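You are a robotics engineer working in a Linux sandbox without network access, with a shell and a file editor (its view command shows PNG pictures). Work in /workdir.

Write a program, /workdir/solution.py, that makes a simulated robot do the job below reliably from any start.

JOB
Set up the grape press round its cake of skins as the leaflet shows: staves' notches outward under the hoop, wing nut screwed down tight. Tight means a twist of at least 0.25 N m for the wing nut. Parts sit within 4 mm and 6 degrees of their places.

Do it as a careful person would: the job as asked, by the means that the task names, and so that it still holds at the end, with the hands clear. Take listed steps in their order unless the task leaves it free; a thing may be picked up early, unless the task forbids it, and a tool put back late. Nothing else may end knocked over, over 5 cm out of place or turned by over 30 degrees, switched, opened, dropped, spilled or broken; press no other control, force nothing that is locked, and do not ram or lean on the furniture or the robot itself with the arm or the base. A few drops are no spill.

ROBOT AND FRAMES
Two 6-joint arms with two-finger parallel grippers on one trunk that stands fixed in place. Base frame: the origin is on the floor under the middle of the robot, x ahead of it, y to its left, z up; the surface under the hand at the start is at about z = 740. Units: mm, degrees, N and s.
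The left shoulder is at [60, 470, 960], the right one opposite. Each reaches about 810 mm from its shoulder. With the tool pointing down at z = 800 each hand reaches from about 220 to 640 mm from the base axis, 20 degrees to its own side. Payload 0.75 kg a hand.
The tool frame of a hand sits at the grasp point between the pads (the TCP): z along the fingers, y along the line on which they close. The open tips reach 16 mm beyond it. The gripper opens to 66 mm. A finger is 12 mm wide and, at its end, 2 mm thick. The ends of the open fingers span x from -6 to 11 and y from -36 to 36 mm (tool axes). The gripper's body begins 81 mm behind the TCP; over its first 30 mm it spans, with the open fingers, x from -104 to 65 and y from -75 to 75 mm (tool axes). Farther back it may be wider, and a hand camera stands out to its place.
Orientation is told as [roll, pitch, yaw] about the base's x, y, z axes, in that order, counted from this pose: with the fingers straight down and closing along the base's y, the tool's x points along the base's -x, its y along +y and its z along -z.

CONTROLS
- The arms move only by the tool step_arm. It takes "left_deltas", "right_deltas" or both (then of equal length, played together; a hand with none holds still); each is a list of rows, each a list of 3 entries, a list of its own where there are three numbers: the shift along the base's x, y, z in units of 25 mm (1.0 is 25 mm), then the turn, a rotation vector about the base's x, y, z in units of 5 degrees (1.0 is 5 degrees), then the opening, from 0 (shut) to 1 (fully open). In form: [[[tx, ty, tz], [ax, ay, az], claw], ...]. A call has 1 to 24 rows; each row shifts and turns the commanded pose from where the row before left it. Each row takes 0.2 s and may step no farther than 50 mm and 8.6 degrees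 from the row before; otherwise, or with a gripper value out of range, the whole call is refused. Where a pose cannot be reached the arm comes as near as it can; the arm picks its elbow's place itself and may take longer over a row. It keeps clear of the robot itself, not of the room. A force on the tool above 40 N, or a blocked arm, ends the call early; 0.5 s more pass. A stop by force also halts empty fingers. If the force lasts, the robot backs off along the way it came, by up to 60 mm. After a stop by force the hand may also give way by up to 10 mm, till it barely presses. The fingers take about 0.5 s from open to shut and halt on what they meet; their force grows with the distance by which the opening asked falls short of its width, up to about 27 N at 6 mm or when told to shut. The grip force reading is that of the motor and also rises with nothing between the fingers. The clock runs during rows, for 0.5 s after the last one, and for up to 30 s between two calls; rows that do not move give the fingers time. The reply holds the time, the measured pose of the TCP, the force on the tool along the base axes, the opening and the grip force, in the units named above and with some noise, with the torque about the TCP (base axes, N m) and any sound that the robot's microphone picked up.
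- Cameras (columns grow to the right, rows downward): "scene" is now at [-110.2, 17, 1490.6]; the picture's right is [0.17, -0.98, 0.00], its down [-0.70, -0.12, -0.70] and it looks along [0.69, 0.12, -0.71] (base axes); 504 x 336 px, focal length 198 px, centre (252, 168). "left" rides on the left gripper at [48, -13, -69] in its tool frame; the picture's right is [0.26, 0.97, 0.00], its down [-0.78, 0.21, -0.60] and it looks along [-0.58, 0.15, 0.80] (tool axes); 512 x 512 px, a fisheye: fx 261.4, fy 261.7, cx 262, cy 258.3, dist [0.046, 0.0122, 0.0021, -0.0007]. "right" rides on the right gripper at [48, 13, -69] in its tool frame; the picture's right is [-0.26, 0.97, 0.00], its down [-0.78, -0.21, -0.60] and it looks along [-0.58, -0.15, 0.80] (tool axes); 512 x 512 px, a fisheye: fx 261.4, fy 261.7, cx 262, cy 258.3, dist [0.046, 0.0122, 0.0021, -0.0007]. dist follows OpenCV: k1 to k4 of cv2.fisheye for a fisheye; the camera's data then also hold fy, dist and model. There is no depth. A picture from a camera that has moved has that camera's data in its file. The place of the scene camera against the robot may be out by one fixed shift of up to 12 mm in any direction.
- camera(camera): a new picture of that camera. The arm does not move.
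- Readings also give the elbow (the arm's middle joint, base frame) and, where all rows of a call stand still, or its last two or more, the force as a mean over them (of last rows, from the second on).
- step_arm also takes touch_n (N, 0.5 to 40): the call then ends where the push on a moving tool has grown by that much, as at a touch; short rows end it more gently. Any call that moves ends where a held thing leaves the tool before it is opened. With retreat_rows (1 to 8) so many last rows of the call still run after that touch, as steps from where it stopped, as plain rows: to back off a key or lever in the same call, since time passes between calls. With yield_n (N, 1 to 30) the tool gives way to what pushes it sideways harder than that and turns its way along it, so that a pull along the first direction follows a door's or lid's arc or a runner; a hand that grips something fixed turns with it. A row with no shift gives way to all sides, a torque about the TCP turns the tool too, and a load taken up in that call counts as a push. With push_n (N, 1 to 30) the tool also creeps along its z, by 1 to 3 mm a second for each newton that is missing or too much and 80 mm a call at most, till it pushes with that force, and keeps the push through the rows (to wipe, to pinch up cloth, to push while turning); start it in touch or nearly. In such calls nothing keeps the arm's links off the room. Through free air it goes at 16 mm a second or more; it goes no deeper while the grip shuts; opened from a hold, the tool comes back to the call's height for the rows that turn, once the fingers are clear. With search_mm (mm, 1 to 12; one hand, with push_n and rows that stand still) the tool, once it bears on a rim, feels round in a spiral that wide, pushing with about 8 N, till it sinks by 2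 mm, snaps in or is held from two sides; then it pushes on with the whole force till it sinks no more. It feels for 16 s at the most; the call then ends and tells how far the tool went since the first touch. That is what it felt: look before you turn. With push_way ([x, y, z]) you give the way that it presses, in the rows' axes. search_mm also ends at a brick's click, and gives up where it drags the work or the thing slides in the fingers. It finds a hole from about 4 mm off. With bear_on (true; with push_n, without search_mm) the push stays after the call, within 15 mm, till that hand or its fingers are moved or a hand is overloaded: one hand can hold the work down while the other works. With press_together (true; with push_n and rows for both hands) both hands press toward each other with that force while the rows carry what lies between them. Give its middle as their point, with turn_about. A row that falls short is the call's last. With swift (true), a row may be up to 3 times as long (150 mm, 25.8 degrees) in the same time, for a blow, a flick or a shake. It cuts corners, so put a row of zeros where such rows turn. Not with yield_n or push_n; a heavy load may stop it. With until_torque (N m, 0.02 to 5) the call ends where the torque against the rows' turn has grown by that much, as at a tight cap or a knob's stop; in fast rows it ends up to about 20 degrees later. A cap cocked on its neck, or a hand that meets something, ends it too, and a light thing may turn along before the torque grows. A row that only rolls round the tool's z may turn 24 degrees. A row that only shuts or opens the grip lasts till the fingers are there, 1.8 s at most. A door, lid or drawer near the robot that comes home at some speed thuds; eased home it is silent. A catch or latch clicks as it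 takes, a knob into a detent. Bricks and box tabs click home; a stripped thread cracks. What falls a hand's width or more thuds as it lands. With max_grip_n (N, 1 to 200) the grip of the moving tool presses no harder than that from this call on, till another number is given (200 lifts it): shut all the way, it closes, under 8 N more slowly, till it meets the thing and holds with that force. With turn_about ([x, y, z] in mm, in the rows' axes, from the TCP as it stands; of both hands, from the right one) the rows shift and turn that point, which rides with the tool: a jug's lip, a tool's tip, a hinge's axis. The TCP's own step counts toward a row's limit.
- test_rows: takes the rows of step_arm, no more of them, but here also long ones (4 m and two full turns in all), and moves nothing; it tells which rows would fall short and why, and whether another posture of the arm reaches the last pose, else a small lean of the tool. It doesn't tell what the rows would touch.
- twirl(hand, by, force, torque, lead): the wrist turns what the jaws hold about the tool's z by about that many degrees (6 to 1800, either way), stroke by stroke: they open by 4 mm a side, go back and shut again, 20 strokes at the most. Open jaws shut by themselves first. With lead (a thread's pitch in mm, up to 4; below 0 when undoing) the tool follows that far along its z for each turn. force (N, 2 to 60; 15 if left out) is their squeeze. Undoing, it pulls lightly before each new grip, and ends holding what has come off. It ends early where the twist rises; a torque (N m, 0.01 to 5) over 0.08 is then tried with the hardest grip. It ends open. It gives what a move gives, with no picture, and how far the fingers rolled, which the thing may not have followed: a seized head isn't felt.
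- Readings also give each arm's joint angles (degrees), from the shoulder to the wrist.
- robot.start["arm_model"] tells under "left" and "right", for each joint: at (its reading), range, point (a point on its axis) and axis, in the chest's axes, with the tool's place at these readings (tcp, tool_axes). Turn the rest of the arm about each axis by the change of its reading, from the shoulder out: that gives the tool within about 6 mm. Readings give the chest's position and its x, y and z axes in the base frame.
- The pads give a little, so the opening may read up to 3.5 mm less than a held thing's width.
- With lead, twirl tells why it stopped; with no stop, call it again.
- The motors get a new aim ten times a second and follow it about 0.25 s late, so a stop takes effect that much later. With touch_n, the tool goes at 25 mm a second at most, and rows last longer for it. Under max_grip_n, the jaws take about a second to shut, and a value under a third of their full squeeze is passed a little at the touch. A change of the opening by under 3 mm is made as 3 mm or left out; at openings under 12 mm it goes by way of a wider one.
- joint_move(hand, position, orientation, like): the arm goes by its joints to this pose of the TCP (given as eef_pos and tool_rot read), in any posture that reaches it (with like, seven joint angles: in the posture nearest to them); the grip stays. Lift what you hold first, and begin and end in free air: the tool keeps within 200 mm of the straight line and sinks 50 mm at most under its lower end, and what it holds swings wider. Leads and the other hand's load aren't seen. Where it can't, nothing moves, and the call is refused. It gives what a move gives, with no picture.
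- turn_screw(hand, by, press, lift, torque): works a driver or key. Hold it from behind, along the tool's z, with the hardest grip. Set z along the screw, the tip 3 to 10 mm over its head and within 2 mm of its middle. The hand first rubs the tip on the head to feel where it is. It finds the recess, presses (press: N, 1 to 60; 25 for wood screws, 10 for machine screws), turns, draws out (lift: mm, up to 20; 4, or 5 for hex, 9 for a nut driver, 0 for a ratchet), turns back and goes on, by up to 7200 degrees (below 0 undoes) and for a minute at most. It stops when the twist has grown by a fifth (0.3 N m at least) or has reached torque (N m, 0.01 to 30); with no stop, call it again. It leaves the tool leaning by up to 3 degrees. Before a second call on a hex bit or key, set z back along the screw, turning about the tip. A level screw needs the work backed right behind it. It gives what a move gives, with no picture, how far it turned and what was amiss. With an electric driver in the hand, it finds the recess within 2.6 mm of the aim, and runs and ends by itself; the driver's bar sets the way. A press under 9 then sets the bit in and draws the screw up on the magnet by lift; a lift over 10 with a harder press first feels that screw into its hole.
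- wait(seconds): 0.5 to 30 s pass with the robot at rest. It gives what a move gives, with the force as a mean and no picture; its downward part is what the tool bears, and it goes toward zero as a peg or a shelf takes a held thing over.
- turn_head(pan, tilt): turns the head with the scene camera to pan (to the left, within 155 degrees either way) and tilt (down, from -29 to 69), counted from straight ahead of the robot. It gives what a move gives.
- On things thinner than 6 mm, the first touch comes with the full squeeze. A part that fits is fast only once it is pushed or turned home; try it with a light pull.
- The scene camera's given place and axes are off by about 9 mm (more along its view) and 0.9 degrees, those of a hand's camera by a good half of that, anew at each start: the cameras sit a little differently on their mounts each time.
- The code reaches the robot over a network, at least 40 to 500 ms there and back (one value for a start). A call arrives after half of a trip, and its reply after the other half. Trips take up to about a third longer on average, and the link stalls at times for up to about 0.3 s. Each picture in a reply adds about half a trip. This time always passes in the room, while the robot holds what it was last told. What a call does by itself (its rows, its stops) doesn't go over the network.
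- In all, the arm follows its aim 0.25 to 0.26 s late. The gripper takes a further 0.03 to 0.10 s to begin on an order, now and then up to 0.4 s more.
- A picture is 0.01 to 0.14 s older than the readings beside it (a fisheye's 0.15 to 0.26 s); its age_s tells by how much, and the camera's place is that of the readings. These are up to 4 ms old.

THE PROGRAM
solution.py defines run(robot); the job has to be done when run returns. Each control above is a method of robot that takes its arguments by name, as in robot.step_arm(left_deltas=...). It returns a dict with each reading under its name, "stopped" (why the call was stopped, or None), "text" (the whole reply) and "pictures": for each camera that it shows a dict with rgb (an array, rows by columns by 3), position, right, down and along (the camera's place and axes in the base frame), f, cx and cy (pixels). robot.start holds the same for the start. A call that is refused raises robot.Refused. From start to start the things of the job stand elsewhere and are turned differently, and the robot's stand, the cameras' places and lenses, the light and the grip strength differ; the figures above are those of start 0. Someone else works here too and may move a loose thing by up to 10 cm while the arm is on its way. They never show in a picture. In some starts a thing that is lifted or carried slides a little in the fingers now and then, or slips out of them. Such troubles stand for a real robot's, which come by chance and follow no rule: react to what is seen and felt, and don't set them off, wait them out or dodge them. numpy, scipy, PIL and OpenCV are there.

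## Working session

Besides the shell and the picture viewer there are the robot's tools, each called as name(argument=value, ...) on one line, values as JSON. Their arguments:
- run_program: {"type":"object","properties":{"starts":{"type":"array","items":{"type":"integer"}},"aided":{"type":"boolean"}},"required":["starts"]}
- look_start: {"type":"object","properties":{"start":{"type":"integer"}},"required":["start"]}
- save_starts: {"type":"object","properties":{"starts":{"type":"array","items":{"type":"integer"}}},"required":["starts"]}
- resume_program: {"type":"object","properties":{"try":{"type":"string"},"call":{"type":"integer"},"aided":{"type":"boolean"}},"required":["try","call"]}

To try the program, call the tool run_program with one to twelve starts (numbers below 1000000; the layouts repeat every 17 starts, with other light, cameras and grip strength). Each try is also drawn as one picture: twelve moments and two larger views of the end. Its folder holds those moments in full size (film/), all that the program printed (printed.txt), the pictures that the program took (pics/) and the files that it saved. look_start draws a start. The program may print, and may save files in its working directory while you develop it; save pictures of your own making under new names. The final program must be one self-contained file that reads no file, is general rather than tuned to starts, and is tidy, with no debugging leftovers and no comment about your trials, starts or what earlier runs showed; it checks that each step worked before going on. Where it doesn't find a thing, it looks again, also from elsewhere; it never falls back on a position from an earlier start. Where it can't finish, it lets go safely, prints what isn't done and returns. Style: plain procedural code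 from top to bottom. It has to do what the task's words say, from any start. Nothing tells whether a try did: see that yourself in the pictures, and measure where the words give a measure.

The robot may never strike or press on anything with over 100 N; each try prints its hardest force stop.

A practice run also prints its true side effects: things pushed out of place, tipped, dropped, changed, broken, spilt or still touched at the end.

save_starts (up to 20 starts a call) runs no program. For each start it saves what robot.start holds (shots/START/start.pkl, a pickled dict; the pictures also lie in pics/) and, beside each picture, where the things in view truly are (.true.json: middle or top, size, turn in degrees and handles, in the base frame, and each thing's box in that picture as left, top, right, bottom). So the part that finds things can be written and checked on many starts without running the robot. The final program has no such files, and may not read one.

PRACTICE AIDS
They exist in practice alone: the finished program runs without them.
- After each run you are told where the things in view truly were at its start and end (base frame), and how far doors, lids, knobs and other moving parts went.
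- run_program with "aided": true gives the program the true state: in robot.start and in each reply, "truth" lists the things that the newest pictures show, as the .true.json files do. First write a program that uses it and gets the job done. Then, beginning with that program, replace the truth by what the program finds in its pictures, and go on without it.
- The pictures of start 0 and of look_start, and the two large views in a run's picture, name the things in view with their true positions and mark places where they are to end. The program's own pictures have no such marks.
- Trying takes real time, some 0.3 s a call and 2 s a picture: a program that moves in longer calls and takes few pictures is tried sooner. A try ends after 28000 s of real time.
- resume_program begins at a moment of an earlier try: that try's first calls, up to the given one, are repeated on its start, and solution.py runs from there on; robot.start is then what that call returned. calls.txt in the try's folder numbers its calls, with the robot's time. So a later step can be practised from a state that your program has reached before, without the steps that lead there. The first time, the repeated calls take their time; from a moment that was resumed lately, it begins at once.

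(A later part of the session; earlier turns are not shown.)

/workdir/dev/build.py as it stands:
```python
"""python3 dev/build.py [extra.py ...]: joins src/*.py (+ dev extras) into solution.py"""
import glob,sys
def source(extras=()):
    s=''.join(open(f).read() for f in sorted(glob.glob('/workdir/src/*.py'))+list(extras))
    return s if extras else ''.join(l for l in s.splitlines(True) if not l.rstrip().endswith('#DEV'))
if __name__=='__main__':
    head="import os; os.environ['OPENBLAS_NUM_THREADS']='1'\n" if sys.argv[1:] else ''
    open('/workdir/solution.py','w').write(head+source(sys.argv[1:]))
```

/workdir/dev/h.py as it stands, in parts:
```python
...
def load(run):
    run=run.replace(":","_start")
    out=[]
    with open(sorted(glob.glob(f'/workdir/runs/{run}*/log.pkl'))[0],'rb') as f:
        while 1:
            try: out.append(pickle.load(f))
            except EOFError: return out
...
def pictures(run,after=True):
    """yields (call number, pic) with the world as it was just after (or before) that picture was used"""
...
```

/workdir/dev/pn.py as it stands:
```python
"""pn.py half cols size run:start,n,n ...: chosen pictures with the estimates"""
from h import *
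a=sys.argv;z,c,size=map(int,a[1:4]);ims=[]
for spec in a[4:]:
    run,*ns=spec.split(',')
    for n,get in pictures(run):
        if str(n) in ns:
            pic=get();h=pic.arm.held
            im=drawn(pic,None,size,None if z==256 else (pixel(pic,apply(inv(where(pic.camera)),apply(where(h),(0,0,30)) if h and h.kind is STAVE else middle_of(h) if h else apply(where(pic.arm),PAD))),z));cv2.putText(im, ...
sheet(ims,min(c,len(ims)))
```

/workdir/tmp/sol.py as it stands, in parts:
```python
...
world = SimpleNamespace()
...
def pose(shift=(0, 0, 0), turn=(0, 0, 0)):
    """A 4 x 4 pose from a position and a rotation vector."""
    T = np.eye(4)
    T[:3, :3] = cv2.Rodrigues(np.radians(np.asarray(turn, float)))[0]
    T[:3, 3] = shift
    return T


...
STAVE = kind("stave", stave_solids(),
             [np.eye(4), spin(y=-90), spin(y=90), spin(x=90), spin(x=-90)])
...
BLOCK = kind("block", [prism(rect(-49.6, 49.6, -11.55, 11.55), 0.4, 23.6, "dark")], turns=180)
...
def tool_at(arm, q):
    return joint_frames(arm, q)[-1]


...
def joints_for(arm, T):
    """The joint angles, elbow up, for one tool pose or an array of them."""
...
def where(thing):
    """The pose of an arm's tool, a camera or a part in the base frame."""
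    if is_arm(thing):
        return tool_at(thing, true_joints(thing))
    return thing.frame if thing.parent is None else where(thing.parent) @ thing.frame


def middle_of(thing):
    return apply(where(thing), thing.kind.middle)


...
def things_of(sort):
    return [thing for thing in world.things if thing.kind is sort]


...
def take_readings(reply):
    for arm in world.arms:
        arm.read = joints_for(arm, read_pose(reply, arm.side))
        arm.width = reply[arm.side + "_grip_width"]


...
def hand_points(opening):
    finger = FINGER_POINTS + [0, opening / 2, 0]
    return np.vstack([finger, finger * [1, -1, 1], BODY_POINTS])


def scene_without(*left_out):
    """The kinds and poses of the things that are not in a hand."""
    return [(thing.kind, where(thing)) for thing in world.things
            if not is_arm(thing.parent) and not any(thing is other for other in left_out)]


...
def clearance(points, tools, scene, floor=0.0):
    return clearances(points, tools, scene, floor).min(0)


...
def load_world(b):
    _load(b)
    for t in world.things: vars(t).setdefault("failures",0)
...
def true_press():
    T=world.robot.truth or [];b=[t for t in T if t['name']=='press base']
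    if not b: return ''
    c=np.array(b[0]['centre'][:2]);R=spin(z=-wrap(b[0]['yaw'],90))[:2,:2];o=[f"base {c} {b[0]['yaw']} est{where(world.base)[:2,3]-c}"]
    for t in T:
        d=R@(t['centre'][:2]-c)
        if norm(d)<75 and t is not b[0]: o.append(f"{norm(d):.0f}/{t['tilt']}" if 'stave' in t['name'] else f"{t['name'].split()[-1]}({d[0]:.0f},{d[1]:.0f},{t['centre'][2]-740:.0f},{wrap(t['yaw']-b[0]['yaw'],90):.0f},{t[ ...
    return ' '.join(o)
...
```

View /workdir/tmp/a.png

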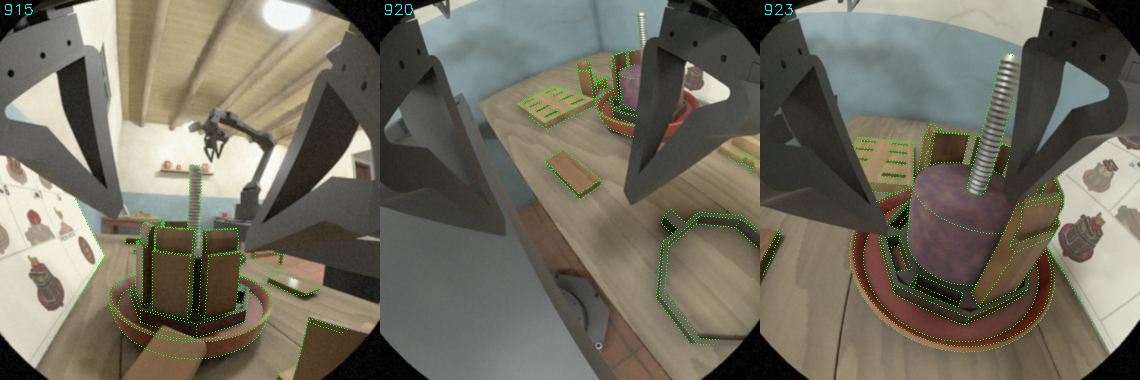

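```bash
cd /workdir/dev; cat > x4.py <<'E'
from h import *
L=load('033:44');W=None
for name,k,r in L:
    if name=='world':
        n=k['n'];W=r or W;continue
    if name=='step_arm' and n+1==921:
        load_world(W);arm=world.arms[1];C=arm.command.copy();sc=scene_without()
        for row in k['right_deltas']:
            C=pose(C[:3,3]+25*np.array(row[0]))@pose(turn=5*np.array(row[1]))@pose(-C[:3,3])@C
            T=tool_at(arm,joints_for(arm,C)+arm.lag+arm.offsets);print(T[:3,3].round(),clearance(hand_points(66),T[None],sc),end=' ')
        take_readings(r);print('\nreached',where(arm)[:3,3],clearance(hand_points(66),where(arm)[None],sc),arm.lag,[middle_of(t).round() for t in things_of(STAVE)])
E
python3 x4.py
```

```text
Traceback (most recent call last):
  File "/workdir/dev/x4.py", line 6, in <module>
    if name=='step_arm' and n+1==921:
                            ^
NameError: name 'n' is not defined. Did you mean: 'np'?
```

```bash
cd /workdir/dev; sed -i 's/W=None/W=None;n=0/' x4.py; python3 x4.py
```

```text
[480. -11. 880.] [8.6] [488.  -6. 881.] [9.6] [498.   2. 881.] [3.9] [511.  11. 882.] [2.2] [528.  23. 883.] [3.1] [548.  35. 883.] [2.4] [565.  42. 882.] [-2.] [576.  42. 880.] [-1.7] [587.  41. 878.] [-0.8] [597.  40. 877.] [-0.8] [605.  38. 876.] [1.4] [613.  36. 875.] [2.3] [618.  34. 874.] [3.9] [622.  33. 874.] [4.4] [625.  32. 873.] [5.1] [628.  31. 873.] [5.8] [628.  31. 873.] [5.8] 
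reached [455.3  -4.9 872.1] [2.3] [-0.8 -0.7 -2.7 -0.2  4.3  3.8] [array([493., -14., 817.]), array([543.,  57., 817.]), array([533.,  12., 817.]), array([472., 107., 817.]), array([518.,  97., 817.]), array([275.,  17., 746.]), array([474., 241., 790.])]
```

```bash
cd /workdir/dev; cat > x4.py <<'E'
from h import *
for run in ['033:44','033:40','033:38','033:37','033:48']:
    L=load(run);R=[[],[]]
    for name,k,r in L:
        if name=='world' and r:
            load_world(r)
            for s in (0,1): R[s].append(np.r_[k['n'],world.arms[s].lag])
    for s in (0,1):
        A=np.array(R[s]);print(run,'lr'[s],'first',A[0,1:],'mean',A[:,1:].mean(0),'sd',A[:,1:].std(0),'max',np.abs(A[:,1:]).max(0))
    if run=='033:44':
        A=np.array(R[1]);print(A[np.searchsorted(A[:,0],[660,690,700,720,760,900,925,1000,1100,1280])])
E
python3 x4.py; grep -h "out of reach" ../runs/033_start44/printed.txt | head -2; python3 - <<'E'
import sys;sys.path.insert(0,'/workdir/dev')
from h import *
for name,k,r in load('033:44'):
    if name=='step_arm' and 'out of reach' in r['text']: print([l for l in r['text'].split('\n') if 'reach' in l or 'command' in l]);break
E
```

```text
033:44 l first [-0.   0.3  0.8  0.  -0.3  0.2] mean [ 0.5  1.   0.2 -0.  -0.3  0.5] sd [0.6 1.  0.9 0.7 0.6 0.9] max [2.2 3.  2.7 5.1 2.  5.5]
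033:44 r first [ 0.  -0.3  0.4 -0.  -0.2 -0.2] mean [-0.   0.4 -2.   0.3  1.5  1.3] sd [0.6 0.9 2.5 0.8 1.8 2.4] max [ 1.2  4.4  9.9  7.3  7.8 10.4]
[[ 661.    -0.2    1.2    0.5    0.5    0.2   -1. ]
 [ 690.    -1.2   -1.3   -2.7    3.2    0.3   -3.1]
 [ 700.    -0.7   -0.5   -2.4    1.1    2.7    0.9]
 [ 720.    -0.4    1.6   -4.7    0.6    4.3    3.2]
 [ 763.     0.7    0.8   -4.8    0.3    2.9    3.8]
 [ 900.     1.     1.    -4.8    0.1    2.9    4.2]
 [ 925.    -0.5   -0.1   -2.4   -7.3    2.8   10.4]
 [1001.     0.2    1.2   -4.9    0.4    2.9    3.9]
 [1100.    -0.6    1.7   -4.4    1.1    3.9    1.9]
 [1280.     0.9   -1.2   -1.4   -0.8    2.9    6.1]]
033:40 l first [-0.1  0.3 -0.1  0.4  0.7 -0.4] mean [-0.4  0.2  0.1  0.2  0.3 -0.9] sd [0.2 0.5 0.3 0.3 0.3 0.3] max [0.6 1.5 1.3 1.1 1.1 1.6]
033:40 r first [-0.3 -0.4  0.8  0.1 -0.2 -0.5] mean [-0.1  0.8  0.9 -0.  -0.5 -0.3] sd [0.2 0.9 0.6 0.4 0.6 0.8] max [0.6 3.  3.7 1.5 3.2 3. ]
033:38 l first [-0.1  0.3  0.8  0.1 -0.2 -0.2] mean [ 0.5 -0.1 -0.4 -0.3  1.   0.1] sd [0.4 0.5 0.8 0.5 0.7 0.5] max [1.1 1.4 2.6 1.9 1.9 2.1]
033:38 r first [-0.  -0.   0.2  0.4 -0.  -0.5] mean [-0.2  1.   0.2  0.4 -0.  -0.8] sd [0.2 0.8 0.6 0.6 0.6 0.6] max [0.9 3.  4.9 2.1 2.4 2.6]
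033:37 l first [-0.   0.6  0.2  0.2 -0.   0. ] mean [-0.1  0.4 -0.   0.2  0.3 -0.2] sd [0.2 0.7 0.3 0.2 0.4 0.4] max [0.4 2.2 1.2 1.3 1.2 1.6]
033:37 r first [ 0.  -0.1  0.2 -0.   0.2 -0.3] mean [-0.2  0.8  0.2  0.2  0.1 -0.5] sd [0.2 0.8 0.8 0.3 0.5 0.4] max [0.6 2.4 6.4 1.5 2.8 1.1]
033:48 l first [-0.1  0.3  0.3  0.3  0.1 -0.5] mean [-0.2  0.2  0.1  0.1  0.1 -0.3] sd [0.2 0.6 0.4 0.2 0.2 0.3] max [0.7 2.  1.3 1.  1.  0.9]
033:48 r first [-0.1  0.1  0.5  0.1 -0.1 -0.5] mean [-0.4  1.2 -0.1  0.1  0.3 -0.5] sd [0.3 0.7 0.6 0.5 0.5 0.5] max [0.9 2.7 2.  1.5 2.  1.3]
["left hand out of reach, approached as far as the arm can: row 4 (row 4: the arm would meet the robot's body; short by 5.0 mm and 1.0 degrees)"]
```

```bash
cd /workdir/dev; cat > x5.py <<'E'
from h import *
for run,lo in (('033:39',700),('033:34',660),('033:48',560),('033:41',700)):
  o=[]
  for n,get in pictures(run):
    if lo<=n<=lo+130:
        pic=get();B=[t for t in things_of(BLOCK) if t.parent is world.base]
        if B and norm(middle_of(world.base)-where(pic.camera)[:3,3])<330: o.append(f"{n}{pic.arm.side[0]}:"+'/'.join(f"{t.frame[1,3]:.1f}" for t in B))
  print(run,' '.join(o),'\n  ',' '.join(x for x in true_press().split() if 'block' in x))
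E
python3 x5.py; python3 pn.py 150 3 480 033:39,712,747,778
```

```text
033:39 712l:1.4 733r:2.6 739r:2.6 742r:2.8 744r:3.0 747r:1.4/2.9 763r:3.3/3.2 769r:3.7/3.7 774r:3.9/3.9 776r:4.2/4.0 778r:4.1/4.1 780r:4.1/4.1 783r:3.5/4.6 790l:3.5/4.6 792l:3.5/4.6 794l:3.5/4.6 799l:3.5/4.6 801l:4.2/4.6 807l:4.2/4.5 811l:4.1/4.5 813l:4.2/4.5 816l:4.1/4.3 819l:4.0/4.1 828l:3.9/4.0 
   block(-20,5,148,0,0) block(23,4,148,1,0)
033:34 670r:2.5 675r:2.5 678r:2.5 682r:2.5 695r:2.5 698r:2.5 702r:2.5 704r:2.5 706r:2.5 711r:2.5 714r:2.3 718r:2.2 720r:2.2 723r:2.0/2.1 745r:1.8/2.8 750r:1.8/2.9 752r:1.8/3.0 754r:1.7/2.9 756r:1.8/3.0 759r:1.5/2.7 766l:1.5/2.7 769l:1.5/2.7 771l:1.5/2.7 776l:1.5/2.7 778l:2.1/3.2 784l:2.2/3.4 786l:2.3/3.4 789l:2.6/3.5 
   block(-21,3,148,0,0) block(22,3,148,0,0)
033:48 564r:0.0 570l:0.0 573l:2.6 595r:3.0 598r:2.8 604r:2.7 606r:2.7 609r:2.9/-2.2 626r:2.3/-1.6 629r:2.3/-1.3 631r:2.3/-1.3 633r:2.3/-1.3 635r:2.3/-1.6 638r:3.1/-1.3 645l:3.1/-1.3 647l:3.1/-1.3 649l:3.1/-1.3 654l:3.1/-1.3 657l:3.2/-1.4 660l:3.2/-1.5 662l:3.2/-1.6 669l:3.1/-1.6 671l:3.1/-1.7 673l:3.0/-1.8 675l:2.9/-1.8 678l:3.5/-1.8 684r:2.6/-2.1 
   block(22,3,148,0,0) block(-21,-2,148,0,0)
033:41 706r:1.2 710r:1.2 712r:1.2 716r:1.2 721r:1.2 723r:1.0 726r:1.0 728r:1.1 731r:-0.2/0.9 748r:0.8/0.9 754r:0.9/0.9 757r:0.9/0.9 759r:0.8/0.9 761r:0.7/1.0 763r:0.7/1.0 766r:0.4/0.9 789l:0.4/0.8 795l:0.3/0.6 797l:0.2/0.5 799l:0.2/0.5 801l:0.1/0.4 803l:0.1/0.4 805l:0.0/0.3 807l:-0.0/0.3 814l:0.0/0.3 820l:-0.0/0.3 822l:-0.0/0.3 825l:-0.1/0.2 827l:-0.1/0.1 829l:-0.2/0.1 
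   block(-21,1,148,0,0) block(23,2,148,-1,0)
```

```bash
cd /workdir; wc -l src/*; ls dev
```

```text
   73 src/a_poses.py
  166 src/b_shapes.py
  163 src/c_filter.py
  511 src/d_vision.py
  118 src/e_motion.py
  142 src/f_clear.py
  186 src/g_plan.py
  137 src/h_look.py
  150 src/i_handle.py
  261 src/j_fit.py
   99 src/k_nut.py
   70 src/z_run.py
 2076 total
__pycache__
bl.py
bt.py
build.py
bundle.py
cal.py
cal0.py
camfit.py
dim.pkl
ed.py
ent.py
ev.py
fing.pkl
fing.py
fit.py
fr0.py
fr1.py
ft.py
full.py
g0.py
h.py
hb.py
hbr.sh
hs.py
hv.py
j0.py
j1.py
k0.py
lf.py
lg.py
lib.py
m0.py
mont.py
pl.py
pn.py
pv.py
rec.py
shapes.py
show.py
show2.py
sm.py
st.py
st2.py
sv.py
t1.py
t2.py
t3.py
t4.py
t5.py
t6.py
t_survey.py
ti.py
tn.py
tp.py
tr.py
v1.py
v2.py
v3.py
v4.py
vis.py
x1.py
x2.py
x3.py
x4.py
x5.py
```

```bash
cd /workdir; cat src/a_poses.py src/b_shapes.py src/c_filter.py
```

```text
"""Sets up the grape press: staves, hoop, boards, blocks, plate and wing nut.

The hand cameras find the parts by fitting their shapes to the pictures. One
Kalman filter keeps the parts' places together with the errors of the arms'
joints and of the cameras' mounts. Units are mm, degrees and N.
"""
import itertools
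from types import SimpleNamespace

import cv2
import numpy as np
from numpy.linalg import inv, norm, solve

TABLE = 740.0
TABLE_AREA = (170, 950, -720, 720)
UP = np.array([0.0, 0.0, 1.0])
world = SimpleNamespace()


# ------------------------------------------------------------------ poses

def pose(shift=(0, 0, 0), turn=(0, 0, 0)):
    """A 4 x 4 pose from a position and a rotation vector."""
    T = np.eye(4)
    T[:3, :3] = cv2.Rodrigues(np.radians(np.asarray(turn, float)))[0]
    T[:3, 3] = shift
    return T


def spin(x=0.0, y=0.0, z=0.0):
    return pose(turn=(x, y, z))


def nudge(twist):
    return pose(twist[:3], twist[3:])


def gap(T):
    """The position and rotation vector of a pose: the inverse of nudge."""
    w = np.array([T[2, 1] - T[1, 2], T[0, 2] - T[2, 0], T[1, 0] - T[0, 1]]) / 2
    if norm(w) < 1e-3 and np.trace(T[:3, :3]) > 0:
        return np.r_[T[:3, 3], np.degrees(w)]
    return np.r_[T[:3, 3], np.degrees(cv2.Rodrigues(T[:3, :3])[0].ravel())]


def apply(T, points):
    return np.asarray(points, float) @ T[:3, :3].T + T[:3, 3]


def moved(T, shift):
    return pose(shift) @ T


def raised(T, height):
    return moved(T, height * UP)


def heading(v):
    return np.degrees(np.arctan2(v[1], v[0]))


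def wrap(angle, period=360):
    return (angle + period / 2) % period - period / 2


def between(A, B, share):
    """The pose that lies this share of the straight way from A to B."""
    return A @ nudge(share * gap(inv(A) @ B))


def pointing(place, azimuth, lean=0.0, roll=0.0):
    """A tool pose whose fingers lean from straight down toward the azimuth."""
    return pose(place, (0, 0, azimuth)) @ spin(y=-lean) @ spin(z=roll) @ spin(y=180)


# ------------------------------------------------------------------ shapes

ON_EDGE = spin(x=90)
SLOT_RADIUS, SLOT_FLOOR, SLOT_TOP = 61.2, 26.0, 41.3
CAKE_TOP, SPINDLE_TOP = 99.8, 201.0


def polygon(apothem, sides):
    a = (np.arange(sides) + 0.5) * 2 * np.pi / sides
    return apothem / np.cos(np.pi / sides) * np.c_[np.cos(a), np.sin(a)]


def circle(radius, sides=32):
    return polygon(radius * (1 + np.cos(np.pi / sides)) / 2, sides)


def rect(x0, x1, y0, y1):
    y0, y1 = sorted((y0, y1))
    return np.array([[x0, y0], [x1, y0], [x1, y1], [x0, y1]], float)


def prism(bottom, z0, z1, stuff="", top=None, holes=(), frame=np.eye(4)):
    """A convex solid between two outlines, with its planes and its edges."""
    top = bottom if top is None else top
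    low = apply(frame, np.c_[bottom, np.full(len(bottom), z0)])
    high = apply(frame, np.c_[top, np.full(len(top), z1)])
    low2, high2 = np.roll(low, -1, 0), np.roll(high, -1, 0)
    side = np.cross(low2 - low, high - low)
    side /= norm(side, axis=1)[:, None]
    up = np.tile(frame[:3, 2], (len(low), 1))
    normals = np.vstack([side, up[0], -up[0]])
    edges = [np.stack([low, low2, side, -up], 1), np.stack([high, high2, side, up], 1),
             np.stack([low, high, side, np.roll(side, 1, 0)], 1)]
    corners = np.vstack([low, high])
    middle = corners.mean(0)
    return SimpleNamespace(
        normals=normals, offsets=(normals * np.vstack([low, high[0], low[0]])).sum(1),
        edges=np.vstack(edges + [hole.edges for hole in holes]), stuff=stuff, holes=holes,
        corners=corners, middle=middle, radius=norm(corners - middle, axis=1).max())


def placed(solid, T):
    """A copy of the solid, standing at the pose T."""
    normals, edges = solid.normals @ T[:3, :3].T, solid.edges @ T[:3, :3].T
    edges[:, :2] += T[:3, 3]
    return SimpleNamespace(
        normals=normals, offsets=solid.offsets + normals @ T[:3, 3], edges=edges,
        stuff=solid.stuff, holes=[placed(hole, T) for hole in solid.holes],
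        middle=apply(T, solid.middle), radius=solid.radius)


def outside(solid, points):
    """How far the points lie outside the solid, its holes left aside."""
    return (points @ solid.normals.T - solid.offsets).max(-1)


def skin(solid, spacing):
    """Points spread over the surface of a solid."""
    low, high = np.split(solid.corners, 2)
    layers = np.linspace(0, 1, int(norm(high - low, axis=1).max() / spacing) + 2)
    rings = [low + share * (high - low) for share in layers]
    for cap in (low, high):
        middle = cap.mean(0)
        count = int(norm(cap - middle, axis=1).max() / spacing) + 1
        rings += [middle + share * (cap - middle) for share in np.arange(count) / count]
    points = np.vstack([np.linspace(a, b, int(norm(b - a) / spacing * 1.5) + 2)
                        for ring in rings for a, b in zip(ring, np.roll(ring, -1, 0))])
    for hole in solid.holes:
        points = points[outside(hole, points) > 0.01]
    return points[np.unique(np.round(points / spacing), axis=0, return_index=True)[1]]


def kind(name, solids, rests=(np.eye(4),), turns=360, spacing=5.0):
    """A kind of thing. Rests are the ways it lies; turns is its period in yaw."""
    cloud = np.vstack([skin(solid, spacing) for solid in solids])
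    middle = (cloud.min(0) + cloud.max(0)) / 2
    rests = [raised(R, -min(apply(R, s.corners)[:, 2].min() for s in solids)) for R in rests]
    return SimpleNamespace(
        name=name, solids=solids, stuff=solids[0].stuff, rests=rests, turns=turns, cloud=cloud,
        short=0, marks=cloud[::2], middle=middle, radius=norm(cloud - middle, axis=1).max(), grips=[])


def base_solids():
    basin = prism(circle(91.5, 48), SLOT_FLOOR, 39.5, top=circle(98.7, 48))
    slots = [prism(rect(55, 68, -19.2, 19.2), SLOT_FLOOR, SLOT_TOP, frame=spin(z=45 * k))
             for k in range(8)]
    return [prism(circle(95.8, 48), 14.6, 39.5, "red", top=circle(102.3, 48), holes=[basin]),
            prism(polygon(72.3, 8), SLOT_FLOOR, SLOT_TOP, "iron", holes=slots),
            prism(circle(50.6), SLOT_TOP, CAKE_TOP, "cake"),
            prism(circle(7.5, 16), CAKE_TOP, 196.5, "steel"),
            prism(circle(7.5, 16), 196.5, SPINDLE_TOP, "steel", top=circle(6, 16))]


def stave_solids():
    neck = [[-6.09, 79], [1.09, 79], [1.09, 94], [-2.6, 102], [-6.09, 102]]
    return [prism(rect(-6.09, 6.09, -19, 19), 0, 79, "oak"),
            prism(neck, -19, 19, "oak", frame=ON_EDGE)]


def hoop_solids():
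    ring = prism(polygon(67.4, 8), 0, 18, "iron", holes=[prism(polygon(62.6, 8), 0, 18)])
    return [ring] + [prism(rect(67.4, 90.5, -6.7, 6.7), 1, 17, "iron", frame=spin(z=a))
                     for a in (0, 180)]


def board_solids():
    arc = np.linspace(-1, 1, 17) * np.arccos(0.9 / 52.5)
    notch = prism(rect(0.9, 9.3, -9.3, 9.3), 0, 13)
    return [prism(52.5 * np.c_[np.cos(arc), np.sin(arc)], 0, 13, "pine", holes=[notch]),
            prism(rect(19, 33, -40, 40), 13, 35.5, "pine"),
            prism(rect(19, 33, 35.7, 40), 35.5, 41, "pine"),
            prism(rect(19, 33, -35.7, -40), 35.5, 41, "pine")]


def plate_solids():
    bore = [prism(circle(8.2, 16), 0, 20)]
    return [prism(circle(34), 0, 6, "red", holes=bore),
            prism(circle(17, 24), 6, 20, "red", holes=bore)]


def nut_solids():
    boss = prism(circle(16.1, 24), 0, 19.5, "brass", holes=[prism(circle(8, 16), 0, 19.5)])
    wing = [[14, 2], [30, 12], [30, 34], [20, 34], [14, 18.6]]
    return [boss] + [prism(wing, -4.1, 4.1, "brass", frame=spin(z=a) @ ON_EDGE) for a in (0, 180)]


def fingertips(width):
    """The front wedges of both fingers, in the tool frame."""
    w = width / 2
    return [prism(rect(-16.7, 16.4, s * (w + 3.9), s * (w + 19.1)), -25, 16.7, "finger",
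                  top=rect(-1.9, 7.9, s * (w - 0.2), s * (w + 1.5))) for s in (1, -1)]


def finger_roots(width):
    w = width / 2
    return [solid for s in (1, -1) for solid in (
        prism(rect(-28, 30, s * (w + 5), s * (w + 25)), -46, -25, "root",
              top=rect(-17.5, 21, s * (w + 3.5), s * (w + 20))),
        prism(rect(-28, 30, s * (w + 5), s * (w + 25)), -80, -46, "root"))]


HAND_BODY = [prism(rect(-27, 30, -75, 75), -102, -78), prism(rect(-104, -25, -24, 24), -135, -81),
             prism(rect(28, 65, -25, 25), -90, -63), prism(rect(-32, 32, -32, 32), -235, -100)]

BASE = kind("press base", base_solids(), turns=45, spacing=6)
BASE.rests, BASE.marks = [np.eye(4)], BASE.cloud[norm(BASE.cloud[:, :2], axis=1) > 80]
STAVE = kind("stave", stave_solids(),
             [np.eye(4), spin(y=-90), spin(y=90), spin(x=90), spin(x=-90)])
HOOP = kind("hoop", hoop_solids(), turns=180)
BOARD = kind("half board", board_solids())
BLOCK = kind("block", [prism(rect(-49.6, 49.6, -11.55, 11.55), 0.4, 23.6, "dark")], turns=180)
BLOCK.rests = [np.eye(4)]
PLATE = kind("pressure plate", plate_solids(), turns=15)
NUT = kind("wing nut", nut_solids(), turns=180, spacing=4)
RACK_SLOTS = [pose((x, y, 5)) for x in (-78, -26, 26, 78) for y in (-37.5, 37.5)]
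RACK_HOLES = [prism(rect(-6.5, 6.5, -19.5, 19.5), 0, 13, frame=slot) for slot in RACK_SLOTS]
RACK = kind("rack", [prism(rect(-105, 105, -70, 70), 0, 18, "rack", holes=RACK_HOLES)],
            turns=180, spacing=9)
LEAFLET = kind("leaflet", [prism(rect(0, 2, -211, 211), 0, 305, "paper", frame=spin(y=29))],
               spacing=10)
JUG = kind("jug", [prism(circle(47), 0, 183, "blue")], turns=15, spacing=10)
PLATFORM = kind("platform", [prism(rect(-200, 162, -700, 700), 700, 835)], spacing=200)
STOCK = [(LEAFLET, 1), (RACK, 1), (JUG, 1), (HOOP, 1), (PLATE, 1), (NUT, 1),
         (BOARD, 2), (STAVE, 8), (BLOCK, 2)]


# ------------------------------------------------------------------ arm geometry

UPPER_ARM, FOREARM, HAND = np.array([59.6, 0, 300]), 300.0, 199.7
REACH = 597.0
JOINT_LOW = np.array([-120, -100, 15, -110, 10, -168])
JOINT_HIGH = np.array([120, 68, 160, 110, 119, 168])


def joint_frames(arm, q):
    """The frames of the six joints and of the tool at these joint angles."""
    steps = [((0, 0, 0), 2), ((0, 0, 0), 1), (UPPER_ARM, 1), ((0, 0, FOREARM), 2),
             ((0, 0, 0), 1), ((0, 0, 0), 2)]
    frames = [pose(arm.shoulder)]
    for (shift, axis), angle in zip(steps, q * arm.signs):
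        frames.append(frames[-1] @ pose(shift, angle * np.eye(3)[axis]))
    return frames[1:] + [frames[-1] @ pose((0, 0, HAND))]


def tool_at(arm, q):
    return joint_frames(arm, q)[-1]


def wrist_of(arm, T):
    return T[..., :3, 3] - HAND * T[..., :3, 2] - arm.shoulder


def joints_for(arm, T):
    """The joint angles, elbow up, for one tool pose or an array of them."""
    x, y, z = np.moveaxis(wrist_of(arm, T), -1, 0)
    upper, crook = norm(UPPER_ARM), np.arctan2(UPPER_ARM[0], UPPER_ARM[2])
    cosine = (x * x + y * y + z * z - upper ** 2 - FOREARM ** 2) / (2 * upper * FOREARM)
    bend = np.arccos(np.clip(cosine, -1, 1))
    swivel = np.arctan2(y, x)
    lift = np.arctan2(np.hypot(x, y), z) - crook - np.arctan2(
        FOREARM * np.sin(bend), upper + FOREARM * np.cos(bend))
    c, s = np.cos(swivel), np.sin(swivel)
    C, S = np.cos(lift + bend + crook), np.sin(lift + bend + crook)
    forearm = np.stack([np.stack(row, -1) for row in (
        (c * C, s * C, -S), (-s, c, 0 * c), (c * S, s * S, C))], -2)
    M = forearm @ T[..., :3, :3]
    return arm.signs * np.degrees(np.stack([
        swivel, lift, bend + crook, np.arctan2(M[..., 1, 2], M[..., 0, 2]),
        np.arccos(np.clip(M[..., 2, 2], -1, 1)), np.arctan2(M[..., 2, 1], -M[..., 2, 0])], -1))


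def reachable(arm, T, reach=REACH):
    q = joints_for(arm, T) - arm.offsets
    within = ((q > JOINT_LOW) & (q < JOINT_HIGH)).all(-1)
    return within & (norm(wrist_of(arm, T), axis=-1) < reach)


# ------------------------------------------------------------------ what is where

OFFSET_SPREAD = np.array([2.0, 2.0, 3.0, 3.5, 3.5, 3.0])
PLAY_SPREAD = np.array([0.15, 0.25, 0.3, 0.4, 0.4, 0.4])
MOUNT_SPREAD = np.array([3.5, 3.5, 5.0, 0.35, 0.35, 0.35])


def new_unknowns(spread):
    """Adds six unknowns to the filter and gives their place in it."""
    n = len(world.cov)
    world.cov = np.pad(world.cov, (0, 6))
    world.cov[n:, n:] = np.diag(np.square(spread))
    return slice(n, n + 6)


def new_thing(sort, frame, parent=None, spread=np.zeros(6)):
    return SimpleNamespace(at=new_unknowns(spread), kind=sort, frame=frame, parent=parent,
                           misses=0, sightings=0, visits=0, facing=0, failures=0)


def is_arm(thing):
    return hasattr(thing, "shoulder")


def true_joints(arm):
    return arm.read + arm.offsets + arm.play


def where(thing):
    """The pose of an arm's tool, a camera or a part in the base frame."""
    if is_arm(thing):
        return tool_at(thing, true_joints(thing))
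    return thing.frame if thing.parent is None else where(thing.parent) @ thing.frame


def middle_of(thing):
    return apply(where(thing), thing.kind.middle)


def adjoint(T):
    """Carries a small shift and turn from the frame T to the outer frame."""
    A = np.zeros((6, 6))
    A[:3, :3] = A[3:, 3:] = T[:3, :3]
    A[:3, 3:] = np.radians(np.cross(T[:3, 3], T[:3, :3].T).T)
    return A


def sway(thing):
    """How each unknown of the filter moves the thing, in the base frame."""
    G = np.zeros((6, len(world.cov)))
    if is_arm(thing):
        frames = joint_frames(thing, true_joints(thing))
        axes = [adjoint(F)[:, 3 + axis] for F, axis in zip(frames, (2, 1, 1, 2, 1, 2))]
        G[:, thing.at] = G[:, thing.play_at] = np.transpose(axes) * thing.signs
        return G
    G[:, thing.at] = adjoint(where(thing))
    return G if thing.parent is None else G + sway(thing.parent)


def sway_in_view(thing, camera):
    return adjoint(inv(where(thing))) @ (sway(thing) - sway(camera))


def upright_spread(sort, T, spread):
    """A covariance in the thing's frame from spreads along the base's axes."""
    A = adjoint(inv(T) @ pose(apply(T, sort.middle)))
    return A @ np.diag(np.square(spread)) @ A.T


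def doubt_of(thing, spread):
    return upright_spread(thing.kind, where(thing), spread)


def loosen(thing, spread):
    world.cov[thing.at, thing.at] += doubt_of(thing, spread)


def put(thing, T, parent, spread):
    """Forgets where the thing was: it is now at about T and goes with the parent."""
    thing.parent, thing.misses = parent, 0
    thing.frame = T if parent is None else inv(where(parent)) @ T
    world.cov[thing.at] = world.cov[:, thing.at] = 0
    loosen(thing, spread)


def absorb(thing, camera, fit, finest=0.14):
    """Updates the filter with the fit of a thing to a picture, trusting it no finer than given."""
    damping = inv(np.eye(6) + finest ** 2 * fit.weight)
    weight, pull = damping @ fit.weight, damping @ fit.pull
    G = sway_in_view(thing, camera)
    PG = world.cov @ G.T
    gain = PG @ inv(np.eye(6) + weight @ G @ PG)
    change = gain @ (weight @ gap(inv(where(thing)) @ where(camera) @ fit.view) + pull)
    world.cov -= gain @ weight @ PG.T
    world.cov = (world.cov + world.cov.T) / 2
    for arm in world.arms:
        arm.offsets = arm.offsets + change[arm.at]
        arm.play = arm.play + change[arm.play_at]
    for each in world.things + [arm.camera for arm in world.arms]:
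        each.frame = each.frame @ nudge(change[each.at])


def fade_play(arm):
    """The part of the joints' errors that goes with the posture fades as the arm moves."""
    keep = 0.97 * np.exp(-norm(arm.read - arm.read_at_picture) / 50)
    arm.read_at_picture = arm.read
    arm.play = keep * arm.play
    world.cov[arm.play_at] *= keep
    world.cov[:, arm.play_at] *= keep
    world.cov[arm.play_at, arm.play_at] += (1 - keep ** 2) * np.diag(PLAY_SPREAD ** 2)
```

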